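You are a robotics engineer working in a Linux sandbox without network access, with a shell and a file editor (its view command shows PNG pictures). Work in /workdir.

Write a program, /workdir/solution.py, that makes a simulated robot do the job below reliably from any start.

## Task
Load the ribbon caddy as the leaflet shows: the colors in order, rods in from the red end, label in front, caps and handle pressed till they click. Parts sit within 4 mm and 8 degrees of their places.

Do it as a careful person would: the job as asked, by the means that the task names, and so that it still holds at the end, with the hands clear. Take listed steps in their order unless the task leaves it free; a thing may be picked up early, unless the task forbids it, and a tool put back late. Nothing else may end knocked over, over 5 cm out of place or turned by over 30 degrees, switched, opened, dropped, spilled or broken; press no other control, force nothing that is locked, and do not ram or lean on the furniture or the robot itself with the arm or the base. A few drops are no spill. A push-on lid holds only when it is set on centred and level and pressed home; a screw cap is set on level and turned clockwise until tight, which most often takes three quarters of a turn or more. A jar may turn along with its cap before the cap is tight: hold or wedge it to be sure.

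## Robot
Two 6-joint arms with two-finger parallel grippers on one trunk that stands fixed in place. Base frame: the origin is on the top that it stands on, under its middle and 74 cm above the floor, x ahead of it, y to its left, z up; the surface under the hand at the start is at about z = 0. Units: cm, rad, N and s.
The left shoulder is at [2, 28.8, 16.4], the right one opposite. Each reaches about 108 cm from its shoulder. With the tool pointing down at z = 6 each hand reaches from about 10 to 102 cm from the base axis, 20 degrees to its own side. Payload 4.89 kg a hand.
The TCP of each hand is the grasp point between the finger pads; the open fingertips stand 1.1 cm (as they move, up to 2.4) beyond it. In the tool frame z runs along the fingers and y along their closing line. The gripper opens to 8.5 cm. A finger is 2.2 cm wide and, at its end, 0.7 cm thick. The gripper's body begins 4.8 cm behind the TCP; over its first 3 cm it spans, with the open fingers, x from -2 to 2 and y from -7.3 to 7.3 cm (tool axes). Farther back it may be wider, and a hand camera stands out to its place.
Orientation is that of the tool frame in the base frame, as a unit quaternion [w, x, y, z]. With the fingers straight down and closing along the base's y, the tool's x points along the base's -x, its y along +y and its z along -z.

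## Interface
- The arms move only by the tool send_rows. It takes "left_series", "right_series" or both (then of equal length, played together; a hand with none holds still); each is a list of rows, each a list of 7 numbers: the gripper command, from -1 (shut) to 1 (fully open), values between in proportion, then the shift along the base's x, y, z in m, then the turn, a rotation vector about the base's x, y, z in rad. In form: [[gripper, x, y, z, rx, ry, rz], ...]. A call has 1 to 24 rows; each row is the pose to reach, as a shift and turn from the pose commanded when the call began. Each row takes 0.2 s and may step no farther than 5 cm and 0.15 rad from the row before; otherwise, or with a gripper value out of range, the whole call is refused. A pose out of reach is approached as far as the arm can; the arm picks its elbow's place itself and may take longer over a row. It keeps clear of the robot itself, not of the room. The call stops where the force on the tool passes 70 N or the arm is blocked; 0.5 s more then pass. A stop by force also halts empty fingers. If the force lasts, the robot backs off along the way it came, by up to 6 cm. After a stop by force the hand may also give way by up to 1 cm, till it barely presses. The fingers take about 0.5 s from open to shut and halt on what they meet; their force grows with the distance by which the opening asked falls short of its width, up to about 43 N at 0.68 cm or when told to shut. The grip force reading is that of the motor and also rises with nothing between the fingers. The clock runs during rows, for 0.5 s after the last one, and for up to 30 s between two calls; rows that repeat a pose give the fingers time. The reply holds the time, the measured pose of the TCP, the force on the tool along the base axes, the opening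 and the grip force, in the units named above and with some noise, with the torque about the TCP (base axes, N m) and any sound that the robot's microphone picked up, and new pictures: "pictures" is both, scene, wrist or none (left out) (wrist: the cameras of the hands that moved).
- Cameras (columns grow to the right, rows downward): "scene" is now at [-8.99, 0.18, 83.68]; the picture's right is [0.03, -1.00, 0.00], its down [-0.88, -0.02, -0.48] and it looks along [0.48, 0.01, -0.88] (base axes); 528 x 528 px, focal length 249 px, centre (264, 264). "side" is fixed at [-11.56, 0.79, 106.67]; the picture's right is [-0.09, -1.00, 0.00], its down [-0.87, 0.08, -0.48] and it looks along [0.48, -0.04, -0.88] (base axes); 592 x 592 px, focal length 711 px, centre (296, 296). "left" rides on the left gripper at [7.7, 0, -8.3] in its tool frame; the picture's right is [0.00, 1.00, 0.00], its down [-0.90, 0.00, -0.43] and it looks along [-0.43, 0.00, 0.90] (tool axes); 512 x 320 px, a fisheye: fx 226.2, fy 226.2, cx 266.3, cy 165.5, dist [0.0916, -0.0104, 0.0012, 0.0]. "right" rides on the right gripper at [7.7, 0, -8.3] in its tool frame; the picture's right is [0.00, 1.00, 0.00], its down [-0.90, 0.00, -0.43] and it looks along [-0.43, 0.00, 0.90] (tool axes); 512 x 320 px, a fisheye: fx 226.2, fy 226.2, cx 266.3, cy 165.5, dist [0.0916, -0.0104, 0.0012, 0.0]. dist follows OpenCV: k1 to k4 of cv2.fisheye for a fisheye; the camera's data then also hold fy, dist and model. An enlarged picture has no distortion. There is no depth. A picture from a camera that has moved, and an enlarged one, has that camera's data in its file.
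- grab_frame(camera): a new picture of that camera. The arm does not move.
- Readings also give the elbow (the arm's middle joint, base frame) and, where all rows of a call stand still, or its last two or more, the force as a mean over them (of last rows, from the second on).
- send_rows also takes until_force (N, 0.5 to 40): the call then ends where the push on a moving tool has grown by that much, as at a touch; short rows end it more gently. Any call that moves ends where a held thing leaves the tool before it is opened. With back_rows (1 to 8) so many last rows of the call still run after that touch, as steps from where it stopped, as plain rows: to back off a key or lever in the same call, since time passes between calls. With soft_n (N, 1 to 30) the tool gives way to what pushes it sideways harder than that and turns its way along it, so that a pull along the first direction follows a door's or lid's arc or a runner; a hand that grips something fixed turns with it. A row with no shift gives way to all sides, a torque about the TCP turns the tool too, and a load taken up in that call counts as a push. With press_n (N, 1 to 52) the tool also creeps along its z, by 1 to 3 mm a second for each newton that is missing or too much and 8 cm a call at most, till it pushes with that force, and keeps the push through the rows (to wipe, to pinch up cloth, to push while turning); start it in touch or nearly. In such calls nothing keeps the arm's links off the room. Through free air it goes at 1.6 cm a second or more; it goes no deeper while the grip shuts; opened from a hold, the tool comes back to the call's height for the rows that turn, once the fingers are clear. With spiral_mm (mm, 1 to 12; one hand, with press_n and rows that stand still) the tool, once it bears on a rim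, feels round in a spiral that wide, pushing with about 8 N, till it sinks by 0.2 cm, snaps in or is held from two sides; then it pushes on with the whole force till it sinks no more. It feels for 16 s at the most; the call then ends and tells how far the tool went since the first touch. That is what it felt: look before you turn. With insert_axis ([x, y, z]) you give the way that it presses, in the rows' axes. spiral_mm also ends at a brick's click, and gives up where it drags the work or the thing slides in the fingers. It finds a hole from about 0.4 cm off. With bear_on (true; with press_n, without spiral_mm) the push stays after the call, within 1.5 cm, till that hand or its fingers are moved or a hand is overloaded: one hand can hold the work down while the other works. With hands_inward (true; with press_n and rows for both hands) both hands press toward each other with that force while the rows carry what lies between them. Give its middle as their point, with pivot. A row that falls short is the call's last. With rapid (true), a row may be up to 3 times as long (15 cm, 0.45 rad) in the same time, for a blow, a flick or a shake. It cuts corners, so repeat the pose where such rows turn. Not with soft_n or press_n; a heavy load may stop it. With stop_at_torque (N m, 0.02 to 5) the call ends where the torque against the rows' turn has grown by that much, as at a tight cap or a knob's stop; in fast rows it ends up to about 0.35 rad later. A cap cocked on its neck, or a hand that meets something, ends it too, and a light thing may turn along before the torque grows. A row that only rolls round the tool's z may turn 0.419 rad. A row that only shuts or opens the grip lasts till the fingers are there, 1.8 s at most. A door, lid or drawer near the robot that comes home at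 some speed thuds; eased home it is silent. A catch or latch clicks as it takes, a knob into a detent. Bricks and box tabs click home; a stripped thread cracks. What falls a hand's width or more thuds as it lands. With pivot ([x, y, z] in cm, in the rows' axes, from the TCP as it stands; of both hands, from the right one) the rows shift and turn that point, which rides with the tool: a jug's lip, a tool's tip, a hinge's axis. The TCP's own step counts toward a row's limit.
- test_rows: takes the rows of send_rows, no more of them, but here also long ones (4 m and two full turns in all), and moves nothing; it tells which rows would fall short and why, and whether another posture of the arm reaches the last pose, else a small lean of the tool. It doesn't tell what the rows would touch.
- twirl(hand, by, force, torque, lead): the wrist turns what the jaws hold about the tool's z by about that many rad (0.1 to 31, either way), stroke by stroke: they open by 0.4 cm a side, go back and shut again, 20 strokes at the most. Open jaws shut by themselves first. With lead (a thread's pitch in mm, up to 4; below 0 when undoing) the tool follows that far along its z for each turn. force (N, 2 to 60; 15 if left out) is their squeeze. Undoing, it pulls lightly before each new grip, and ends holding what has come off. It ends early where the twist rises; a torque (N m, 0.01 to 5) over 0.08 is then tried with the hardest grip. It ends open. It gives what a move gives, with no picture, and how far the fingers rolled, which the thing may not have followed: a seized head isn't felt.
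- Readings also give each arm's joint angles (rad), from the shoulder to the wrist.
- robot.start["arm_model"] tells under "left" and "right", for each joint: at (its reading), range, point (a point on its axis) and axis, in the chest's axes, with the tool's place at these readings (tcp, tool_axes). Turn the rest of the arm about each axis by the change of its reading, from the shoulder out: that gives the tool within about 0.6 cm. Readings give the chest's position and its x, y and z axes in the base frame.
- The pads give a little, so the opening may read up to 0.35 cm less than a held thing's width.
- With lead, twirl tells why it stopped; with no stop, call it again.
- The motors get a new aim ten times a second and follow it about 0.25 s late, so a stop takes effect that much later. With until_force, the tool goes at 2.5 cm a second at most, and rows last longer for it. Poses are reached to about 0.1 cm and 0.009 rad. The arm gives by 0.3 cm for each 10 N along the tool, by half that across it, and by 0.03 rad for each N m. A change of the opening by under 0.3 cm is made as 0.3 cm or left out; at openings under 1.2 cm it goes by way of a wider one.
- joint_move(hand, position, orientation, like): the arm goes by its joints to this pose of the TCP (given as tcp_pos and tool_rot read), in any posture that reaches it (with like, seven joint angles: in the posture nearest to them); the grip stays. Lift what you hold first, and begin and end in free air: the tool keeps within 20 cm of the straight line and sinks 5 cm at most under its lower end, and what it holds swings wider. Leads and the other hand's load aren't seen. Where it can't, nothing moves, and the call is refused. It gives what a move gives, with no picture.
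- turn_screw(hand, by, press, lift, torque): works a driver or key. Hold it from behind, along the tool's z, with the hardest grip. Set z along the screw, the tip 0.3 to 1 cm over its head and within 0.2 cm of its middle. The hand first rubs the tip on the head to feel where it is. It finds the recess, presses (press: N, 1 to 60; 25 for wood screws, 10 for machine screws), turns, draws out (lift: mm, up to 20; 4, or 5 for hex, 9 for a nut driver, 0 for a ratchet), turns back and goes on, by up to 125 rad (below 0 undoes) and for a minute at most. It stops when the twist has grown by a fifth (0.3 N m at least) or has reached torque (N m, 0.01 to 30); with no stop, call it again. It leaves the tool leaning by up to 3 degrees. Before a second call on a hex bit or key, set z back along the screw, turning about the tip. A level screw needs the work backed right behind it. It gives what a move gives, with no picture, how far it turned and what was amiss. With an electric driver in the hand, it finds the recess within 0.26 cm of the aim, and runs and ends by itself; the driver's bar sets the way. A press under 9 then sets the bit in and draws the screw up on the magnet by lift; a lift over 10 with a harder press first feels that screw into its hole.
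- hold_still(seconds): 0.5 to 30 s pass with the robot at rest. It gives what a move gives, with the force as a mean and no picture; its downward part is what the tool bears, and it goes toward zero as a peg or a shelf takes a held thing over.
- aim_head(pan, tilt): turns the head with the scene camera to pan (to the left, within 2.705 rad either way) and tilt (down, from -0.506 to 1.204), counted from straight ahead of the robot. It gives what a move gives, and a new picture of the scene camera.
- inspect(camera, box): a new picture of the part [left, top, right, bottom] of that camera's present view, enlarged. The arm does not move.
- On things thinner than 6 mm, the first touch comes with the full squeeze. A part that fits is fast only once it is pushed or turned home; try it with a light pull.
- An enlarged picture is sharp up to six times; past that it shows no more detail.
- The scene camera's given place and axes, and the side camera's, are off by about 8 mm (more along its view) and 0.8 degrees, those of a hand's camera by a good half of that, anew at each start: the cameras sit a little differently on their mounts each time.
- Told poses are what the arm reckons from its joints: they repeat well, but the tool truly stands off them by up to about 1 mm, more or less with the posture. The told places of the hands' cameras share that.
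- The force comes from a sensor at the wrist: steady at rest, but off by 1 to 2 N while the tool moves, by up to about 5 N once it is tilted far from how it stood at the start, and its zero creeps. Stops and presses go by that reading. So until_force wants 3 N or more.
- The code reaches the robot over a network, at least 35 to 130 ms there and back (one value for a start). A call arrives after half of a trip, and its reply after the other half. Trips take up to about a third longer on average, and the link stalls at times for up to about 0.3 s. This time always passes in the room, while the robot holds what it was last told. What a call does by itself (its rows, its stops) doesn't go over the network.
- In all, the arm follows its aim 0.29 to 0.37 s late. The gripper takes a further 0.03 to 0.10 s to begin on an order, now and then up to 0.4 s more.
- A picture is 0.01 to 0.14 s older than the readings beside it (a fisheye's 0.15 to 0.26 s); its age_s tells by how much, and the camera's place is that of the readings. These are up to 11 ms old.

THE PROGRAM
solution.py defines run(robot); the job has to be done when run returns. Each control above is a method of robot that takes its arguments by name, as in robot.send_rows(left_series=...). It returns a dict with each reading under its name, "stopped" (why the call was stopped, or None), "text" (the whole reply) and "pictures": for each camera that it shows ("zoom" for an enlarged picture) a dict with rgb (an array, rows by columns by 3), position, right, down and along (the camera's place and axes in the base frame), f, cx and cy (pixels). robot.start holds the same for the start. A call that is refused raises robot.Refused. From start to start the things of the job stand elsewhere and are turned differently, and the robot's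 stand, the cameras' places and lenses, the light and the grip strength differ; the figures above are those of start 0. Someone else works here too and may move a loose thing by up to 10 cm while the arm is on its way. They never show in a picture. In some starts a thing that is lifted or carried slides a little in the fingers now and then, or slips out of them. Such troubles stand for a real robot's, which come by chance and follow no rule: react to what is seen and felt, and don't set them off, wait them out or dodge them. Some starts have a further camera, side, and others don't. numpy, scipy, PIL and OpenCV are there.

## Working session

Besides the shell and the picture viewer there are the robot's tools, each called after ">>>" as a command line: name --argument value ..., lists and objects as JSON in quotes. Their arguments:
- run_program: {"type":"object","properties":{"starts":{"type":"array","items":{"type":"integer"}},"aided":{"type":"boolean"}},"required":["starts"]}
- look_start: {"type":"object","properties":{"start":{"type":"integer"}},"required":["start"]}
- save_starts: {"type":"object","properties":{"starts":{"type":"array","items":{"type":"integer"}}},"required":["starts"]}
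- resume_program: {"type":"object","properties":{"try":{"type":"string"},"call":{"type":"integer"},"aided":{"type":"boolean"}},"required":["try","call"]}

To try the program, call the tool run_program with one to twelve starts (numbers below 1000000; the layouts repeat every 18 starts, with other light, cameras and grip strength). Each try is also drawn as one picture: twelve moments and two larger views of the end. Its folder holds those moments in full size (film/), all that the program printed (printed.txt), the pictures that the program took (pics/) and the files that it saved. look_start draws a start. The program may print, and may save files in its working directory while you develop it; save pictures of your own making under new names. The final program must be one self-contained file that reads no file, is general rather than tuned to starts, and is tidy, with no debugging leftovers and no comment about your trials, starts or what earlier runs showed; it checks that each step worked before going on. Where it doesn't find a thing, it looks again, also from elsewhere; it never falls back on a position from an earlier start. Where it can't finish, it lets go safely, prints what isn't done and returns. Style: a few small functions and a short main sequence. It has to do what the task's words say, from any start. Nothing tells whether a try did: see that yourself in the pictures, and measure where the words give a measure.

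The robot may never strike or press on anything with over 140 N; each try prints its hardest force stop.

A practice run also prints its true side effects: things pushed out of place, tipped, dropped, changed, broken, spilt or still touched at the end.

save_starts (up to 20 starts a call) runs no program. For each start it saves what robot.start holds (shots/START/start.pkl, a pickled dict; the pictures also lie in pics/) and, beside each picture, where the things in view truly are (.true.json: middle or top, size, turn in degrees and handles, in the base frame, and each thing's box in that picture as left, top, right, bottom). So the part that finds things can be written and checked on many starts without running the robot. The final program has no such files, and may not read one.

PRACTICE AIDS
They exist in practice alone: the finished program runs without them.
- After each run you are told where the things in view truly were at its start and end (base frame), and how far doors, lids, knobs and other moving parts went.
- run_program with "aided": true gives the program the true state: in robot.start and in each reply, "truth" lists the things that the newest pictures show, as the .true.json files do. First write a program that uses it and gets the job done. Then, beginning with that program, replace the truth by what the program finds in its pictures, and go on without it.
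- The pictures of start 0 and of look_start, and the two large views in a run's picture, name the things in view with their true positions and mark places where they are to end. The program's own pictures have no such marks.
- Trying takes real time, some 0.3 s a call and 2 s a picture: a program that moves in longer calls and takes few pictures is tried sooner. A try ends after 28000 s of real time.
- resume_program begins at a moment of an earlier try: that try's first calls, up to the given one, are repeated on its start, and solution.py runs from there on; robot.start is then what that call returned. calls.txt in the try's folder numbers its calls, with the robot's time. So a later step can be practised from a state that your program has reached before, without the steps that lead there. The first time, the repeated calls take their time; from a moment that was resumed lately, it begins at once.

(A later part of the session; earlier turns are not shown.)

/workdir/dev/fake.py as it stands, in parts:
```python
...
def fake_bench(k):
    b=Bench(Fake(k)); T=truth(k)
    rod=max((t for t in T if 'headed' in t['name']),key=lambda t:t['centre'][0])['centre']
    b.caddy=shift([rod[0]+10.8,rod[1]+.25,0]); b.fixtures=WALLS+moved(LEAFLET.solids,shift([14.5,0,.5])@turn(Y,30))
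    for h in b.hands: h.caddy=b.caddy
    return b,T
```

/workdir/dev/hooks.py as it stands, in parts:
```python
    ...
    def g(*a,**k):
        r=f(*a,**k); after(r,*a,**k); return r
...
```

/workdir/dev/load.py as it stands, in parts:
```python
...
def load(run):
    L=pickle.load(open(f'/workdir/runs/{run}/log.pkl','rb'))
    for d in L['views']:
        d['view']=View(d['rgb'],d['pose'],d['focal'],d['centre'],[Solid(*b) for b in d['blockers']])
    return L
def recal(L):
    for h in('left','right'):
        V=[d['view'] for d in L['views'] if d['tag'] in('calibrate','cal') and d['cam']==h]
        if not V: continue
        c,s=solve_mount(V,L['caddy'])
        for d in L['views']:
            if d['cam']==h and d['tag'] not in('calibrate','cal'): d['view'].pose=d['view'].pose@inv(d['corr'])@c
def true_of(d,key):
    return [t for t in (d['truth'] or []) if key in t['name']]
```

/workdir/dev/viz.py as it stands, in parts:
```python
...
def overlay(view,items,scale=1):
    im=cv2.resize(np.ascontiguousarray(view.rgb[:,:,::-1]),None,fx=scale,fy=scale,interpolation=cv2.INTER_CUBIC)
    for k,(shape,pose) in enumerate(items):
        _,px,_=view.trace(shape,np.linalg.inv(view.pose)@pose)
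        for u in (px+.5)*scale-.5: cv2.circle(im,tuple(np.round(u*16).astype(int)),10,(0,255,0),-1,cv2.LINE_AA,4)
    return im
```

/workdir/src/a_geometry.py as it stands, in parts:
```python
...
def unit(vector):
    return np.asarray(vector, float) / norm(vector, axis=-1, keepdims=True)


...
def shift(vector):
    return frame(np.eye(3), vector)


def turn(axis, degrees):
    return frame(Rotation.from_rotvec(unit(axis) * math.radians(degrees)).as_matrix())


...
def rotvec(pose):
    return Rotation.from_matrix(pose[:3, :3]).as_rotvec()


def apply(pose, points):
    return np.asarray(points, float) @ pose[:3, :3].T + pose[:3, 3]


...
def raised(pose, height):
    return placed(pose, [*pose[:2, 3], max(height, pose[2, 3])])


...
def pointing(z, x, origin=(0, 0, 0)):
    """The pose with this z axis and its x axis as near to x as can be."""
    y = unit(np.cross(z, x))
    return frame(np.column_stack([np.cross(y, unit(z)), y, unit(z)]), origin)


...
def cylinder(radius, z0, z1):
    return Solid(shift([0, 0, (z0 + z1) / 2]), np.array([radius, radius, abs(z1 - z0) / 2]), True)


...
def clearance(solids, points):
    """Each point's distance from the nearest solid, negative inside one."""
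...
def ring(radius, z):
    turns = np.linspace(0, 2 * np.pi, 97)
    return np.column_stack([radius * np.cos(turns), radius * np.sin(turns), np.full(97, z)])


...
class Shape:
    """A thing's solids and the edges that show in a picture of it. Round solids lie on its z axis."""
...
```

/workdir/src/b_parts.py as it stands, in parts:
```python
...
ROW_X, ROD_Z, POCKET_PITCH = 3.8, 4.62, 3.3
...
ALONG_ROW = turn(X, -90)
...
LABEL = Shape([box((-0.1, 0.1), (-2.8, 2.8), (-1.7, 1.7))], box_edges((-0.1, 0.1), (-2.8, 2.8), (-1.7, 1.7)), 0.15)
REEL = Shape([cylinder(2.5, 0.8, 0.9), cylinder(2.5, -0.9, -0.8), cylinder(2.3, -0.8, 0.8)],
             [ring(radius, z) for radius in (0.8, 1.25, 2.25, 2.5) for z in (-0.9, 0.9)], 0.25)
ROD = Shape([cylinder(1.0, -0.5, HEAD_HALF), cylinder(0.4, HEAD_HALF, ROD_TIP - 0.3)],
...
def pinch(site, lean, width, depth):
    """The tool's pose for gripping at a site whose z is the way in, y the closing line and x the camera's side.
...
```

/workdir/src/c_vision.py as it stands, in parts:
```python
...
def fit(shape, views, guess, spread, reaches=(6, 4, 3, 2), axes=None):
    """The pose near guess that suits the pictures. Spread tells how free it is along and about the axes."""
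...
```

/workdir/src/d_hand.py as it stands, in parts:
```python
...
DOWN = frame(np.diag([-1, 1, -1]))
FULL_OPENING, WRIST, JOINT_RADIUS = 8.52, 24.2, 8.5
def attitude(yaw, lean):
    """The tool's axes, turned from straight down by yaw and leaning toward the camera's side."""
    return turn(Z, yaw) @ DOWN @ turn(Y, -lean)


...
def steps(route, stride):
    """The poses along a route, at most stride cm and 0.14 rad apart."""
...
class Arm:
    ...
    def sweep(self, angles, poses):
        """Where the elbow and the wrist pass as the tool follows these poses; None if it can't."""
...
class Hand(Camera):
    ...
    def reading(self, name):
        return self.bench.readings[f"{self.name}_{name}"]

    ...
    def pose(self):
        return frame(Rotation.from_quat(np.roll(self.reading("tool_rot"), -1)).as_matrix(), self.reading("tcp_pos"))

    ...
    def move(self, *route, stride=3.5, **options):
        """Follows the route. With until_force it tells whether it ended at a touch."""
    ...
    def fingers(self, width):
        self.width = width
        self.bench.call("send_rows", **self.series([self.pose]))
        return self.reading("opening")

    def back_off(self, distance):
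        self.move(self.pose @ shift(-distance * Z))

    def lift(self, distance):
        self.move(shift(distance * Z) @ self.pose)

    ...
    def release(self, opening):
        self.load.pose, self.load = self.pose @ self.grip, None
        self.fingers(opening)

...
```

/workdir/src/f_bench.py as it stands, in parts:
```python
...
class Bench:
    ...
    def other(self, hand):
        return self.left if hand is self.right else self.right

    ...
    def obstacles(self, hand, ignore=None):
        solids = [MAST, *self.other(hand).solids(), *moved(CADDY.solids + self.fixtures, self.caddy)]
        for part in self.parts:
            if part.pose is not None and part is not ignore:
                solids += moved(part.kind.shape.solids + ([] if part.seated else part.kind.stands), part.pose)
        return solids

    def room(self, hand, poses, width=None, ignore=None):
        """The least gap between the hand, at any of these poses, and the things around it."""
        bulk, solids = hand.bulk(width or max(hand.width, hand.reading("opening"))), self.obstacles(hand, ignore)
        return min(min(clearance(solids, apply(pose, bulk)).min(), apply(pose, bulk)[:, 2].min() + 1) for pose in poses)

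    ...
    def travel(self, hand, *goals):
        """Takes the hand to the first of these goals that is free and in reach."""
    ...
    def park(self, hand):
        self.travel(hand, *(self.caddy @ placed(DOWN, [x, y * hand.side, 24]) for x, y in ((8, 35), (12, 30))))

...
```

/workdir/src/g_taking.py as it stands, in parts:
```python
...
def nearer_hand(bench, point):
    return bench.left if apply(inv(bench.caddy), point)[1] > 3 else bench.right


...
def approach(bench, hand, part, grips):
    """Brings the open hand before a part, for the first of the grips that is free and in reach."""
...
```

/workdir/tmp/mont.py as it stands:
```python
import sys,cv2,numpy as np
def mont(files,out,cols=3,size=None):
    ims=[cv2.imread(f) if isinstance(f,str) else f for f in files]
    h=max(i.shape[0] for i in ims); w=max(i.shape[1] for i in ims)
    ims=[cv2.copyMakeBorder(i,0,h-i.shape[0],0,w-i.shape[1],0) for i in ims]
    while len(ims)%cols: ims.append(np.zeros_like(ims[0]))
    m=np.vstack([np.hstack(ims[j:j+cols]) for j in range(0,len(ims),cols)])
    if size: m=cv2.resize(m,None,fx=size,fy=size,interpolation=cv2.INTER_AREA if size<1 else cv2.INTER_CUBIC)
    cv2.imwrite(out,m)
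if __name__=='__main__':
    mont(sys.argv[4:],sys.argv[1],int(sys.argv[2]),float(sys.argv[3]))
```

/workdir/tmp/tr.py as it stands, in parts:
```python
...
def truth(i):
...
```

```bash
cd /workdir && cat src/g_taking.py src/h_reels.py; cat dev/hooks.py dev/reels.py dev/load.py dev/fake.py
```

```text
# ---------------------------------------------------------------- finding and taking parts

Grip = namedtuple("Grip", "pose width opening")
STANDOFF = 7

# Places around the caddy that cover the mat, and those that cover the table beyond it.
NEAR_TILES = [(9, 18), (9, 35), (-11, 35), (-11, 18), (9, -18), (9, -35), (-11, -35), (-11, -18)]
FAR_TILES = [(-12, 0), (8, 0), (24, 32), (24, -32), (9, 50), (-8, 50), (9, -50), (-8, -50), (-26, 18), (-26, -18)]


def nearer_hand(bench, point):
    return bench.left if apply(inv(bench.caddy), point)[1] > 3 else bench.right


def note(bench, name, pose):
    """Enters a sighting: it is a known part seen again, or a missing one."""
    loose = [part for part in bench.parts if part.name == name and not part.seated and not bench.holder(part)]
    again = [part for part in loose if part.pose is not None and (len(loose) == 1 or apart(part.pose, pose) < 2)]
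    for part in (again or [part for part in loose if part.pose is None])[:1]:
        part.pose, part.place = pose, pose[:3, 3]


def survey(bench, point, kinds, hand=None):
    """Looks down at the table around a point and notes the parts of these kinds."""
    view = bench.regard(hand or nearer_hand(bench, point), point, 32, 34)
    for kind in kinds:
        for name, pose in sightings(view, kind, point, 12, 6):
            note(bench, name, pose)


def search(bench, part):
    """Looks for a part until it is found, beginning where it is likeliest."""
    tiles = [apply(bench.caddy, [x, y, 2]) for x, y in NEAR_TILES + FAR_TILES]
    if part.place is not None:
        tiles = [np.array([*part.place[:2], 2]), *sorted(tiles, key=lambda tile: norm(tile - part.place))]
    for tile in tiles:
        with contextlib.suppress(NoWay):
            survey(bench, tile, [part.kind])
        if part.pose is not None:
            return
    raise Trouble(f"the {part.name} is nowhere to be seen")


def examine(bench, hand, part):
    """Takes a close look at a part; tells whether it still lies where it was last seen."""
    before, middle, part.pose = part.pose, apply(part.pose, part.kind.shape.middle), None
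    view = hand.look(middle, part.kind.span, moved(CADDY.solids, bench.caddy))
    for name, pose in sightings(view, part.kind, middle, 1.7, 1):
        if name == part.name:
            part.pose, part.place = pose, middle
    return part.pose is not None


def approach(bench, hand, part, grips):
    """Brings the open hand before a part, for the first of the grips that is free and in reach."""
    for margin in (0.8, 0.4, 0.1):
        for grip in grips(hand, part.pose):
            before = grip.pose @ shift(-STANDOFF * Z)
            if margin < bench.room(hand, steps([before, grip.pose], 2), grip.opening, part):
                route = bench.route(hand, before, grip.pose)
                if route:
                    hand.width = grip.opening
                    hand.move(*route)
                    return grip
    raise NoWay(f"there is no free way to grip the {part.name}")


def take(bench, part, grips, hand=None):
    """Finds a part, grips it in one of the given ways and lifts it; gives the hand that holds it."""
    if bench.holder(part):
        return bench.holder(part)
    for _ in range(3):
        if part.pose is None:
            search(bench, part)
        taker = hand or nearer_hand(bench, part.pose[:3, 3])
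        approach(bench, taker, part, grips)
        if examine(bench, taker, part):
            break
    else:
        raise Trouble(f"the {part.name} is not clear from close by")
    grip = approach(bench, taker, part, grips)
    try:
        short = taker.push(grip.pose, 5)
        if short > 0.6:
            raise Trouble(f"the {taker.name} hand met something on its way to the {part.name}")
        if short > 0.15:
            taker.back_off(0.15)
        taker.grasp(part, part.pose, grip.width)
    except Trouble:
        taker.back_off(STANDOFF)
        raise
    taker.lift(5)
    return taker


def check_load(hand):
    """Looks at what a hand holds and corrects where it sits between the fingers."""
    shape, guess = hand.load.kind.shape, hand.pose @ hand.grip
    view = hand.look(guess[:3, 3], hand.load.kind.span * 0.7)
    plane = pointing(view.pose[:3, 3] - guess[:3, 3], hand.pose[:3, 0], guess[:3, 3])
    pivot = placed(hand.pose, guess[:3, 3])
    poses = [shift(depth * plane[:3, 2]) @ pivot @ turn(Y, degrees) @ inv(pivot) @ guess
             for depth in (-0.8, -0.4, 0, 0.4, 0.8) for degrees in range(-24, 25, 6)]
    starts = [guess, scan(shape, view, poses, 1.5, 0.05, plane=plane)[0].pose]
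    seen = best(fit(shape, [view], start, [0.4, 0.1, 0.4, 0.03, 0.1, 0.03], axes=hand.pose) for start in starts)
    if seen.quality < 0.3:
        raise Trouble(f"the {hand.load.name} is not clear in the {hand.name} hand")
    hand.grip = inv(hand.pose) @ seen.pose


def feel_in(hand, goals, way, slack, force=4):
    """Pushes along way toward each goal in turn, until the hand gets within slack of one."""
    for index, goal in enumerate(goals):
        if index:
            retreat = shift(-0.3 * way) @ hand.pose
            hand.move(retreat, shift(way * (way @ (retreat - goal)[:3, 3])) @ goal)
        if hand.push(shift(slack * way) @ goal, force) < 2 * slack:
            return
    raise Trouble(f"the {hand.load.name} does not go in")


# ---------------------------------------------------------------- reels

def rim_grips(hand, pose):
    """The ways to take a lying reel by its rim, the handiest first."""
    way_in = -pose[:3, 2] * np.sign(pose[2, 2])
    choices = [(yaw, lean) for yaw in range(-135, 136, 15) for lean in (0, 15, 30)]
    for yaw, lean in sorted(choices, key=lambda choice: abs(choice[0] - 75) + 12 * choice[1]):
        site = pointing(way_in, attitude(-yaw * hand.side, 0)[:3, 0], pose[:3, 3])
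        yield Grip(pinch(site, lean, 5, 0.6), 5, 6.6)


def hand_over(bench, giver):
    """Passes a reel that is held by its rim to the other hand, which takes it by its faces."""
    reel, taker = giver.load, bench.other(giver)

    def site():
        return pointing(giver.grip[:3, 2] * np.sign(giver.grip[2, 2]), X, giver.grip[:3, 3])

    lean = math.degrees(rotvec(site())[1])
    meetings = [bench.caddy @ shift([x, 22 * giver.side, z]) @ attitude(-90 * giver.side, 45 - lean / 2)
                for x in (2, 6) for z in (12, 15, 18)]
    poses = [meeting @ inv(site()) for meeting in meetings]
    bench.travel(giver, *(pose for pose in poses if bench.room(giver, [pose]) > 2))
    check_load(giver)
    meeting = giver.pose @ site()
    grip = pinch(pointing(meeting[:3, 0], -giver.side * meeting[:3, 1], meeting[:3, 3]), 0, 1.8, -1.0)
    taker.width = 3.6
    bench.travel(taker, grip @ shift(-5 * Z))
    try:
        if taker.push(grip, 6) > 0.4:
            raise Trouble(f"the {taker.name} hand met something on its way to the {reel.name}")
        taker.grasp(reel, giver.pose @ giver.grip, 1.8)
    except Trouble:
        taker.back_off(5)
        raise
    giver.load = None
    giver.fingers(6.8)
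    giver.back_off(7)
    return taker


def seat_reel(bench, reel):
    index = bench.reels.index(reel)
    seat = shift([ROW_X if index < 5 else -ROW_X, (index % 5 - 2) * POCKET_PITCH, ROD_Z])
    hand = take(bench, reel, rim_grips)
    if hand.held_width > 3:
        hand = hand_over(bench, hand)

    def goal(aside=0):
        return hand.caddy @ shift(aside * Y) @ seat @ DOWN @ shift(-hand.grip[:3, 3] * (1, 0, 1))

    bench.travel(hand, shift(6 * Z) @ goal())
    check_load(hand)
    hand.move(shift(6 * Z) @ goal(), shift(2.5 * Z) @ goal())
    try:
        feel_in(hand, [goal(aside) for aside in (0, 0.15, -0.15, 0.3, -0.3, 0)], -Z, 0.4)
        hand.release(2.5)
    finally:
        hand.lift(6)
    check_seat(hand, reel, hand.caddy @ seat @ ALONG_ROW)


def check_seat(hand, part, seat):
    """Looks whether a part sits in its place."""
    view = hand.look(seat[:3, 3], part.kind.span, moved(CADDY.solids, hand.caddy))
    seen = fit(part.kind.shape, [view], seat, [0.3, 0.3, 0.3, 0.05, 0.05, 0.001])
    print("seat", part.name, seen.quality, (inv(seat) @ seen.pose)[:3, 3], rotvec(inv(seat) @ seen.pose))
    part.pose, part.seated = seat, True



# ================= development hooks
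import pickle as _pickle, inspect as _inspect, traceback as _tb
_LOG=[]; _TAG=['']; _N=[0]; _B=[None]
np.set_printoptions(precision=2,suppress=True,linewidth=200)
_look=Camera.look
def _truth(b):
    T=b.readings.get('truth'); return T['things'] if isinstance(T,dict) else T
def _look2(self,point,span,blockers=()):
    v=_look(self,point,span,blockers); b=self.bench
    _LOG.append(dict(tag=_inspect.stack()[1].function,step=_TAG[0],call=_N[0],cam=self.name,rgb=v.rgb,pose=v.pose,focal=v.focal,centre=v.centre,blockers=[tuple(x) for x in v.blockers],point=np.array(point),
        truth=_truth(b),tools={h.name:h.pose for h in b.hands},grips={h.name:h.grip for h in b.hands},openings={h.name:h.reading('opening') for h in b.hands},caddy=getattr(self,'caddy',None),time=b.readings['time_s'],corr=self.correction))
    return v
Camera.look=_look2
_call=Bench.call
def _call2(self,control,**k):
    _N[0]+=1; _B[0]=self
    r=_call(self,control,**k)
    snd=[(a,r[a]) for a in r if 'sound' in a or 'heard' in a]
    if snd: print('  [%d] sound'%_N[0],snd)
    if r.get('stopped') and 'as much as' not in r['stopped']: print('  [%d] stopped'%_N[0],r['stopped'])
    return r
Bench.call=_call2
def _state(b):
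    return dict(caddy=b.caddy,fixtures=[tuple(x) for x in b.fixtures],parts=[(p.pose,p.place,p.seated) for p in b.parts],call=_N[0],
        hands=[dict(correction=h.correction,caddy=h.caddy,width=h.width,grip=h.grip,held_width=h.held_width,mount=h.mount,load=b.parts.index(h.load) if h.load else None) for h in b.hands])
_STATES={}
def _mark(b,name):
    _TAG[0]=name; _STATES[name]=_state(b); print('== %s call %d t %.0f'%(name,_N[0],b.readings['time_s']))
def _save(b,robot):
    st={k:v for k,v in robot.start.items()}
    _pickle.dump(dict(views=_LOG,caddy=b.caddy,states=_STATES,start=st,truth=_truth(b)),open('log.pkl','wb'))
def _wrap(name,after):
    f=globals()[name]
    def g(*a,**k):
        r=f(*a,**k); after(r,*a,**k); return r
    globals()[name]=g
_cl=check_load
def check_load(hand,*a,**k):
    g=hand.grip; r=_cl(hand,*a,**k); print('  load',hand.name,'moved',(hand.grip-g)[:3,3],np.degrees(rotvec(hand.grip@inv(g))),'at',hand.grip[:3,3]); return r
_push=Hand.push
def _push2(self,goal,*a,**k):
    r=_push(self,goal,*a,**k); print('  [%d] push'%_N[0],self.name,'left %.2f'%r,'F',np.array(self.reading('wrist_force'))); return r
Hand.push=_push2
def run(robot):
    b=Bench(robot)
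    try:
        find_caddy(b)
        for h in b.hands: b.park(h)
        for h in b.hands:
            calibrate(b,h); print(h.name,h.caddy[:3,3],rotvec(h.caddy)*100)
            for x,y in NEAR_TILES:
                if y*h.side>0: survey(b,apply(b.caddy,[x,y,2]),[REELS,CAPS])
            b.park(h)
        print('missing',[p.name for p in b.parts if p.pose is None])
        for r in b.reels:
            _mark(b,r.name); seat_reel(b,r)
        _mark(b,'rods')
    finally: _save(b,robot)
import sys,pickle,glob,os
sys.path.insert(0,'/workdir/dev'); sys.path.insert(0,'/workdir/tmp')
exec(''.join(open(f).read() for f in sorted(glob.glob('/workdir/src/*.py'))))
from viz import overlay, mont
np.set_printoptions(precision=3,suppress=True,linewidth=200)
def load(run):
    L=pickle.load(open(f'/workdir/runs/{run}/log.pkl','rb'))
    for d in L['views']:
        d['view']=View(d['rgb'],d['pose'],d['focal'],d['centre'],[Solid(*b) for b in d['blockers']])
    return L
def recal(L):
    for h in('left','right'):
        V=[d['view'] for d in L['views'] if d['tag'] in('calibrate','cal') and d['cam']==h]
        if not V: continue
        c,s=solve_mount(V,L['caddy'])
        for d in L['views']:
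            if d['cam']==h and d['tag'] not in('calibrate','cal'): d['view'].pose=d['view'].pose@inv(d['corr'])@c
def true_of(d,key):
    return [t for t in (d['truth'] or []) if key in t['name']]
# kinematic stand-in for planner tests
class Fake:
    def __init__(s,k):
        s.start=pickle.load(open(f'/workdir/shots/{k}/start.pkl','rb')); s.r={a:b for a,b in s.start.items()}; s.r['stopped']=None
        ch=frame(np.transpose(s.r['chest axes']),s.r['chest position']); s.arms={h:Arm(s.r['arm_model'][h],ch) for h in('left','right')}; s.n=0
    def test_rows(s,**k): s.n+=1; return {'text':'every row is in reach'}
    def send_rows(s,**k):
        for h in ('left','right'):
            if h+'_series' not in k: continue
            A=s.arms[h]; q=np.array(s.r[h+'_joint angles']); P=frame(Rotation.from_quat(np.roll(s.r[h+'_tool_rot'],-1)).as_matrix(),s.r[h+'_tcp_pos'])
            for row in k[h+'_series']:
                pose=placed(twist([0,0,0,*row[4:]])@P,P[:3,3]+100*np.array(row[1:4]))
                for _ in range(4):
                    tool,pt,ax=A.stance(q); miss=np.r_[(pose-tool)[:3,3]/30,rotvec(pose@inv(tool))]
                    q=np.clip(q+np.linalg.lstsq(np.hstack([np.cross(ax,tool[:3,3]-pt)/30,ax]).T,miss,rcond=1e-3)[0],*A.limits)
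            s.r[h+'_joint angles']=list(q); s.r[h+'_tcp_pos']=list(pose[:3,3]); s.r[h+'_tool_rot']=list(np.roll(Rotation.from_matrix(pose[:3,:3]).as_quat(),1)); s.r[h+'_opening']=(row[0]+1)*4.26
            s.r[h+'_elbow']=pt[3]
        return dict(s.r)
from tr import truth
def fake_bench(k):
    b=Bench(Fake(k)); T=truth(k)
    rod=max((t for t in T if 'headed' in t['name']),key=lambda t:t['centre'][0])['centre']
    b.caddy=shift([rod[0]+10.8,rod[1]+.25,0]); b.fixtures=WALLS+moved(LEAFLET.solids,shift([14.5,0,.5])@turn(Y,30))
    for h in b.hands: h.caddy=b.caddy
    return b,T
```

```bash
cd /workdir && cat tmp/tr.py dev/viz.py; ls runs runs/009* shots | head -100; python3 - <<'E'
import sys; sys.path.insert(0,'tmp')
from tr import truth
for t in truth(0): print(t)
E
```

```text
import json,glob,pickle
import sys
def truth(i):
    d={}
    for c in ['scene','side','left','right']:
        try: t=json.load(open(f'shots/{i}/pics/000_{c}.true.json'))['things']
        except: continue
        for x in t:
            k=(x['name'],tuple(x['centre']))
            d[k]=x
    return list(d.values())
if __name__=='__main__':
  T=[truth(i) for i in range(18)]
  names=sorted({x['name'] for t in T for x in t})
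  for n in names:
    print(n, [x['size'] for x in T[0] if x['name']==n][:1])
    print('   ',' | '.join(';'.join('%.1f,%.1f,%.1f y%d t%d'%(*x['centre'],x['yaw'],x['tilt']) for x in t if x['name']==n) for t in T))
  for i in range(18):
    s=pickle.load(open(f'shots/{i}/start.pkl','rb'))
    print(i,s['left_tcp_pos'],s['right_tcp_pos'],s['head pan, tilt'],s['chest position'],s['pictures']['scene']['position'],s['pictures']['scene']['f'],s['pictures']['left']['f'])
import sys; sys.path.insert(0,'/workdir/tmp')
from mont import mont
import cv2, numpy as np
def overlay(view,items,scale=1):
    im=cv2.resize(np.ascontiguousarray(view.rgb[:,:,::-1]),None,fx=scale,fy=scale,interpolation=cv2.INTER_CUBIC)
    for k,(shape,pose) in enumerate(items):
        _,px,_=view.trace(shape,np.linalg.inv(view.pose)@pose)
        for u in (px+.5)*scale-.5: cv2.circle(im,tuple(np.round(u*16).astype(int)),10,(0,255,0),-1,cv2.LINE_AA,4)
    return im
runs:
002_start0
003_start0
004_start0
005_start0
006_start0
006_start13
006_start6
007_start0
007_start13
007_start15
007_start6
008_start18
008_start22
008_start24
008_start29
008_start31
009_start18
009_start31

runs/009_start18:
calls.txt
film
film.png
log.pkl
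pics
printed.txt
solution.py

runs/009_start31:
calls.txt
film
film.png
log.pkl
pics
printed.txt
solution.py

shots:
0
1
10
11
12
13
14
15
16
17
2
3
4
5
6
7
8
9
{'name': 'purple satin reel', 'centre': [28.0, -19.7, 1.7], 'size': [5.0, 5.0, 1.8], 'yaw': -90.0, 'tilt': 0, 'foot_top_z': [0.8, 2.6], 'box': [350, -68, 392, -29]}
{'name': 'blue satin reel', 'centre': [29.0, 15.3, 1.7], 'size': [5.0, 5.0, 1.8], 'yaw': 73.0, 'tilt': 0, 'foot_top_z': [0.8, 2.6], 'box': [490, -18, 524, 23]}
{'name': 'green satin reel', 'centre': [30.9, -34.4, 1.7], 'size': [5.0, 5.0, 1.8], 'yaw': 121.0, 'tilt': 0, 'foot_top_z': [0.8, 2.6], 'box': [270, -58, 303, -26]}
{'name': 'yellow satin reel', 'centre': [37.0, 13.8, 1.7], 'size': [5.0, 5.0, 1.8], 'yaw': -90.0, 'tilt': 0, 'foot_top_z': [0.8, 2.6], 'box': [484, 14, 516, 52]}
{'name': 'black satin reel', 'centre': [39.3, -22.6, 1.7], 'size': [5.0, 5.0, 1.8], 'yaw': 45.0, 'tilt': 0, 'foot_top_z': [0.8, 2.6], 'box': [336, -8, 373, 28]}
{'name': 'white satin reel', 'centre': [14.7, 28.5, 1.7], 'size': [5.0, 5.0, 1.8], 'yaw': 116.0, 'tilt': 0, 'foot_top_z': [0.8, 2.6]}
{'name': 'pink satin reel', 'centre': [40.7, -31.3, 1.7], 'size': [5.0, 5.0, 1.8], 'yaw': -138.0, 'tilt': 0, 'foot_top_z': [0.8, 2.6], 'box': [289, -2, 322, 30]}
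{'name': 'red satin reel', 'centre': [36.6, 30.7, 1.4], 'size': [5.0, 5.0, 1.8], 'yaw': -134.0, 'tilt': 12, 'foot_top_z': [-0.2, 3.1], 'box': [527, 38, 537, 59]}
{'name': 'orange satin reel', 'centre': [25.4, -26.2, 1.7], 'size': [5.0, 5.0, 1.8], 'yaw': -87.0, 'tilt': 0, 'foot_top_z': [0.8, 2.6], 'box': [315, -85, 355, -49]}
{'name': 'brown satin reel', 'centre': [43.3, 22.6, 1.4], 'size': [5.0, 5.0, 1.8], 'yaw': -171.0, 'tilt': 11, 'foot_top_z': [-0.1, 2.8], 'box': [504, 52, 530, 83]}
{'name': 'red headed rod', 'centre': [18.6, -2.9, 2.4], 'size': [2.0, 2.0, 22.4], 'yaw': -180.0, 'tilt': 90, 'foot_top_z': [1.2, 3.6], 'box': [392, -96, 495, -44]}
{'name': 'red headed rod', 'centre': [15.0, -2.9, 2.4], 'size': [2.0, 2.0, 22.4], 'yaw': -180.0, 'tilt': 90, 'foot_top_z': [1.2, 3.6]}
{'name': 'caddy label', 'centre': [18.0, -20.2, 2.8], 'size': [5.6, 0.2, 3.4], 'yaw': -90.0, 'tilt': 0, 'foot_top_z': [1.1, 4.5], 'box': [347, -111, 391, -91]}
{'name': 'white rod cap', 'centre': [18.0, 12.3, 1.6], 'size': [2.0, 2.0, 1.6], 'yaw': -90.0, 'tilt': 0, 'foot_top_z': [0.8, 2.4], 'box': [488, -56, 501, -41]}
{'name': 'white rod cap', 'centre': [17.0, 17.0, 1.6], 'size': [2.0, 2.0, 1.6], 'yaw': 149.0, 'tilt': 0, 'foot_top_z': [0.8, 2.4]}
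{'name': 'caddy handle', 'centre': [39.7, -2.7, 1.5], 'size': [19.7, 1.6, 1.4], 'yaw': -90.0, 'tilt': 0, 'foot_top_z': [0.8, 2.2], 'box': [401, 14, 484, 46]}
```

View /workdir/start0/pics/000_side.png

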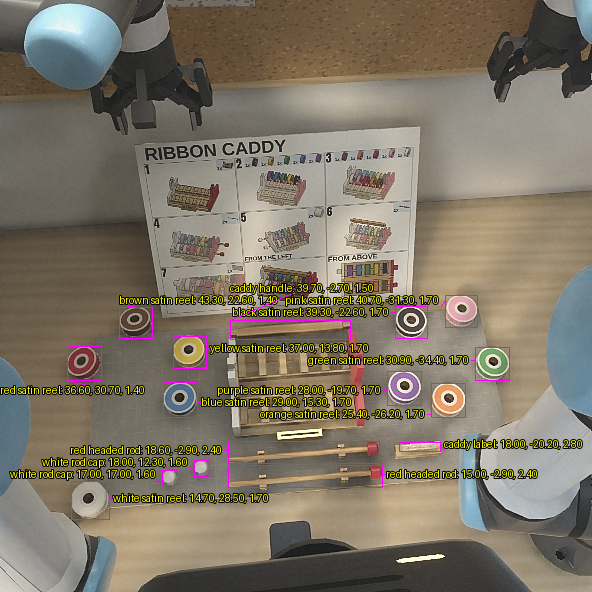

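```bash
cd /workdir && cat > tmp/t_near.py <<'E'
exec(open('/workdir/dev/load.py').read()); exec(open('/workdir/dev/fake.py').read())
import time
def reelpose(t):
    P=shift(t['centre'])
    if t['tilt']>3:
        # tilt away from the mat centre
        d=unit([t['centre'][0]-30,t['centre'][1],0]); P=P@turn(np.cross(Z,d),t['tilt'])
    return P
def setup(k):
    b,T=fake_bench(k)
    for r in b.reels:
        t=[t for t in T if t['name'].startswith(r.name.split()[0]+' satin')]
        if t: r.pose=reelpose(t[0])
    for p,t in zip(b.rods,[t for t in T if 'headed' in t['name']]): p.pose=shift(t['centre'])@ALONG_ROW@shift(-10.4*Z)
    for p,t in zip(b.caps,[t for t in T if 'cap' in t['name'].split()]): p.pose=shift(t['centre'])
    for t in T:
        if 'label' in t['name']: b.label.pose=shift(t['centre'])
        if 'handle' in t['name']: b.handle.pose=shift(t['centre'])
    for h in b.hands: b.park(h)
    return b,T
if __name__=='__main__':
  for k in map(int,sys.argv[1:]):
    b,T=setup(k)
    print('layout',k,b.caddy[:2,3],'missing',[p.name for p in b.parts if p.pose is None])
    for i,r in enumerate(b.reels):
        if r.pose is None: continue
        t0=time.time(); at=r.pose[:2,3].copy()
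        try:
            st='approach'
            h=nearer_hand(b,r.pose[:3,3]); g=approach(b,h,r,rim_grips); h.move(g.pose); h.load,h.grip,h.held_width,r.pose=r,inv(h.pose)@r.pose,5,None; h.fingers(5); h.lift(5)
            st='meet'; giver=h; taker=b.other(h)
            site=pointing(giver.grip[:3, 2] * np.sign(giver.grip[2, 2]), X, giver.grip[:3, 3])
            lean = math.degrees(rotvec(site)[1])
            meetings = [b.caddy @ shift([x, 22 * giver.side, z]) @ attitude(-90 * giver.side, 45 - lean / 2) for x in (2, 6) for z in (12, 15, 18)]
            poses = [m @ inv(site) for m in meetings]
            b.travel(giver, *(pose for pose in poses if b.room(giver, [pose]) > 2))
            st='taker'
            meeting = giver.pose @ site
            grip = pinch(pointing(meeting[:3, 0], -giver.side * meeting[:3, 1], meeting[:3, 3]), 0, 1.8, -1.0)
            taker.width=3.6; b.travel(taker, grip @ shift(-5 * Z)); taker.move(grip); taker.load,taker.grip=r,inv(taker.pose)@giver.pose@giver.grip; giver.load=None; giver.fingers(6.8); giver.back_off(7); taker.fingers(1.8)
            st='seat'
            seat = shift([ROW_X if i < 5 else -ROW_X, (i % 5 - 2) * POCKET_PITCH, ROD_Z])
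            goal=b.caddy @ seat @ DOWN @ shift(-taker.grip[:3, 3] * (1, 0, 1))
            b.travel(taker,shift(6*Z)@goal); taker.move(goal); taker.release(2.5); taker.lift(6); r.seated=True
            if time.time()-t0>6 or lean>5: print('  ',r.name,at,'lean %.0f'%lean,'%.1fs'%(time.time()-t0))
        except Trouble as e:
            print('  ',r.name,at,'FAIL',st,e,'%.1fs'%(time.time()-t0)); h.load=None; r.pose=None
            for h in b.hands:
                h.load=None; h.lift(10)
                try: b.park(h)
                except Trouble: print('   nopark')
E
(python3 tmp/t_near.py 0 4 6 > tmp/o1.txt 2>&1 & python3 tmp/t_near.py 11 13 15 > tmp/o2.txt 2>&1; wait); cat tmp/o1.txt tmp/o2.txt
```

```text
layout 0 [29.4  -2.65] missing []
   white reel [14.7 28.5] FAIL meet the left hand finds no free way 31.2s
   nopark
layout 4 [29.4   2.35] missing []
   green reel [ 15.3 -26.2] FAIL meet the right hand finds no free way 28.3s
   brown reel [16.  33.8] FAIL meet the left hand finds no free way 38.0s
layout 6 [34.4  12.35] missing []
   green reel [ 17.2 -15.3] FAIL meet the right hand finds no free way 38.5s
   brown reel [19.9 41.8] FAIL meet the left hand finds no free way 56.6s
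layout 11 [34.4   2.35] missing []
   brown reel [16.9 20.5] FAIL meet the left hand finds no free way 35.9s
   orange reel [ 19.5 -31.1] FAIL meet the right hand finds no free way 21.7s
   white reel [17.7 33.2] FAIL meet the left hand finds no free way 39.3s
layout 13 [34.4  -7.65] missing []
   green reel [ 17.4 -35. ] lean 30 62.6s
   brown reel [17.  25.6] FAIL meet the left hand finds no free way 65.0s
   nopark
   orange reel [ 40.6 -32.3] FAIL taker the left hand finds no free way 1.2s
   nopark
   red reel [44.1 21.2] FAIL approach there is no free way to grip the red reel 66.9s
   nopark
   pink reel [ 42.4 -40.5] FAIL taker the left hand finds no free way 1.2s
layout 15 [34.4   2.35] missing []
   green reel [ 16.5 -29. ] FAIL meet the right hand finds no free way 59.9s
   brown reel [21.6 32.3] lean 15 24.0s
```

```bash
cd /workdir && cat > tmp/t_near2.py <<'E'
exec(open('/workdir/tmp/t_near.py').read().split("if __name__")[0])
k=int(sys.argv[1]); b,T=setup(k)
r=[r for r in b.reels if r.name.startswith(sys.argv[2])][0]
h=nearer_hand(b,r.pose[:3,3]); g=approach(b,h,r,rim_grips); h.move(g.pose); h.load,h.grip,h.held_width,r.pose=r,inv(h.pose)@r.pose,5,None; h.fingers(5); h.lift(5)
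print(h.pose, np.degrees(rotvec(h.pose@DOWN)), np.array(h.reading('joint angles')))
print('shoulder',h.arm.points, h.arm.limits)
giver=h
site=pointing(giver.grip[:3, 2] * np.sign(giver.grip[2, 2]), X, giver.grip[:3, 3])
lean = math.degrees(rotvec(site)[1])
m=b.caddy @ shift([2, 22 * giver.side, 12]) @ attitude(-90 * giver.side, 45 - lean / 2)@inv(site)
print('room',b.room(h,[m]),b.room(h,[h.pose]))
for height in (7,12,17,23):
    route=[raised(s,height) for s in (h.pose,m)]+[m]
    st=steps([h.pose,*route],4)
    print(height,'room',b.room(h,steps([h.pose,*route],2.5)),'wristdist',min(norm((apply(p,-WRIST*Z)-h.arm.points[0])[:2]) for p in st))
    j=h.arm.sweep(np.array(h.reading('joint angles')),st)
    print('  ',None if j is None else clearance(b.obstacles(h),j).min())
print(norm((apply(h.pose,-WRIST*Z)-h.arm.points[0])[:2]), norm((apply(m,-WRIST*Z)-h.arm.points[0])[:2]),apply(m,-WRIST*Z))
E
python3 tmp/t_near2.py 0 white; python3 tmp/t_near2.py 6 green
```

```text
[[ 0.25  -0.966 -0.067 14.734]
 [-0.933 -0.259  0.25  28.375]
 [-0.259  0.    -0.966  8.401]
 [ 0.     0.     0.     1.   ]] [ 13.734 -10.539 104.324] [ 0.439 -0.737  0.     2.683  1.775  1.77   2.289]
shoulder [[ 5.983 42.002 16.39 ]
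 [ 1.958 28.801 16.39 ]
 [ 1.958 28.801 16.39 ]
 [11.224 39.674 58.51 ]
 [48.699 28.259 59.98 ]
 [44.994 16.108 59.98 ]
 [54.555 13.192 49.98 ]] [[-2.967 -1.658  0.     0.035 -1.152 -2.967 -3.054]
 [ 2.967  1.955  0.     2.862  4.765  2.967  3.054]]
room 7.478992488645147 6.800000000000001
7 room 6.800000000000001 wristdist 12.488891845580685
   None
12 room 7.478992488645143 wristdist 12.488891845580685
   None
17 room 7.478992488645144 wristdist 12.488891845580685
   None
23 room 7.478992488645144 wristdist 12.488891845580685
   None
22.24358521855351 25.522017709042824 [31.4   39.687 28.002]
[[ -0.794   0.488   0.362  16.843]
 [  0.534   0.844   0.035 -15.528]
 [ -0.289   0.222  -0.931   8.052]
 [  0.      0.      0.      1.   ]] [  7.945 -20.111 -31.574] [ 0.942 -0.364  0.     2.732  2.622  1.846  1.464]
shoulder [[  6.   -42.01  16.4 ]
 [  0.09 -29.54  16.4 ]
 [  0.09 -29.54  16.4 ]
 [  7.78 -40.39  58.84]
 [ 43.2  -23.62  59.27]
 [ 37.77 -12.14  59.27]
 [ 46.81  -7.85  49.28]] [[-2.967 -1.658  0.     0.035 -1.152 -2.967 -3.054]
 [ 2.967  1.955  0.     2.862  4.765  2.967  3.054]]
room 7.109548264107736 4.123520627786208
7 room 4.123520627786211 wristdist 20.32902828557331
   None
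12 room 4.123520627786211 wristdist 20.32902828557331
   None
17 room 4.123520627786211 wristdist 20.32902828557331
   20.207230896513234
23 room 4.123520627786211 wristdist 20.32902828557331
   20.20705898328102
25.7091382754321 32.691056872392004 [ 36.4   -29.987  28.002]
```

```bash
cd /workdir && python3 - <<'E'
import re
p='src/b_parts.py'; s=open(p).read()
s=s.replace('''REEL = Shape([cylinder(2.5, 0.8, 0.9), cylinder(2.5, -0.9, -0.8), cylinder(2.3, -0.8, 0.8)],
             [ring(radius, z) for radius in (0.8, 1.25, 2.25, 2.5) for z in (-0.9, 0.9)], 0.25)''','''REEL = Shape([cylinder(2.5, 0.72, 0.9), cylinder(2.5, -0.9, -0.72), cylinder(2.3, -0.72, 0.72)],
             [ring(radius, z * side) for radius, z in ((0.8, 0.9), (1.25, 0.9), (2.25, 0.9), (2.5, 0.9), (2.5, 0.72))
              for side in (-1, 1)], 0.25)''')
open(p,'w').write(s)
E
cat > tmp/t_load.py <<'E'
exec(open('/workdir/dev/load.py').read())
L=load('009_start18'); recal(L)
ims=[]
for d in L['views']:
    if d['tag']!='check_load': continue
    v=d['view']; tool=d['tools'][d['cam']]; guess=tool@d['grips'][d['cam']]
    T=true_of(d,d['step'].split()[0]+' satin')
    shape=REEL
    plane = pointing(v.pose[:3, 3] - guess[:3, 3], tool[:3, 0], guess[:3, 3])
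    s=fit(shape,[v],guess,[0.4, 0.1, 0.4, 0.03, 0.1, 0.03], axes=tool)
    print(d['step'],d['cam'],'%.1f'%d['openings'][d['cam']],'q %.2f'%s.quality,(inv(tool)@s.pose)[:3,3],(inv(tool)@guess)[:3,3],apply(inv(tool),T[0]['centre']) if T else None)
    if d['openings'][d['cam']]<3: ims.append(overlay(v,[(REEL,s.pose)]))
cv2.imwrite('tmp/a.png',np.vstack([np.hstack([cv2.resize(i,(440,440)) for i in ims[k:k+3]]) for k in (0,3)]))
E
python3 tmp/t_load.py
```

```text
black reel right 5.0 q 0.77 [-0.026 -0.033  1.427] [0.027 0.051 1.476] [ 0.092 -0.045  1.457]
black reel left 1.8 q 0.61 [0.143 0.009 3.369] [0.079 0.065 3.387] [ 0.077 -0.007  3.54 ]
yellow reel left 5.0 q 0.14 [-0.058 -0.046  1.775] [ 0.018 -0.057  1.972] [0.141 0.008 1.188]
yellow reel right 1.9 q 0.26 [ 0.135 -0.186  3.471] [-0.03  -0.277  3.613] [0.01  0.132 3.78 ]
green reel right 5.0 q 0.78 [-0.094 -0.021  1.567] [-0.02  -0.065  1.546] [ 0.051 -0.021  1.556]
green reel left 1.8 q 0.55 [ 0.091 -0.01   3.397] [ 0.047 -0.008  3.498] [ 0.071 -0.082  3.58 ]
blue reel left 5.0 q 0.14 [ 0.089 -0.012  1.761] [ 0.053 -0.039  1.94 ] [0.198 0.038 1.146]
blue reel right 1.9 q 0.20 [ 0.187 -0.272  3.512] [ 0.025 -0.342  3.565] [0.07  0.115 3.73 ]
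purple reel right 5.0 q 0.78 [-0.033 -0.011  1.556] [-0.01  -0.005  1.538] [0.02  0.008 1.556]
purple reel left 1.8 q 0.57 [0.171 0.003 3.401] [0.079 0.04  3.46 ] [ 0.037 -0.091  3.579]
brown reel left 5.0 q 0.20 [-0.008 -0.013  1.729] [ 0.026 -0.034  1.895] [ 0.132 -0.028  1.195]
brown reel right 1.9 q 0.31 [ 0.019 -0.368  3.633] [-0.064 -0.305  3.576] [0.008 0.053 3.68 ]
orange reel right 5.0 q 0.78 [-0.077 -0.043  1.452] [-0.035  0.008  1.456] [ 0.028 -0.057  1.457]
orange reel left 1.8 q 0.58 [0.051 0.008 3.418] [0.001 0.015 3.446] [ 0.011 -0.007  3.58 ]
red reel left 5.0 q 0.17 [0.048 0.089 1.825] [0.023 0.05  1.785] [-0.361 -0.045  0.936]
red reel right 1.8 q 0.12 [ 0.019 -0.304  3.56 ] [-0.006 -0.417  3.545] [-0.003  0.057  3.61 ]
pink reel right 5.0 q 0.80 [ 0.016 -0.049  1.538] [ 0.033 -0.02   1.507] [ 0.113 -0.032  1.57 ]
pink reel left 1.8 q 0.54 [ 0.071 -0.022  3.447] [ 0.015 -0.004  3.485] [0.037 0.009 3.61 ]
```

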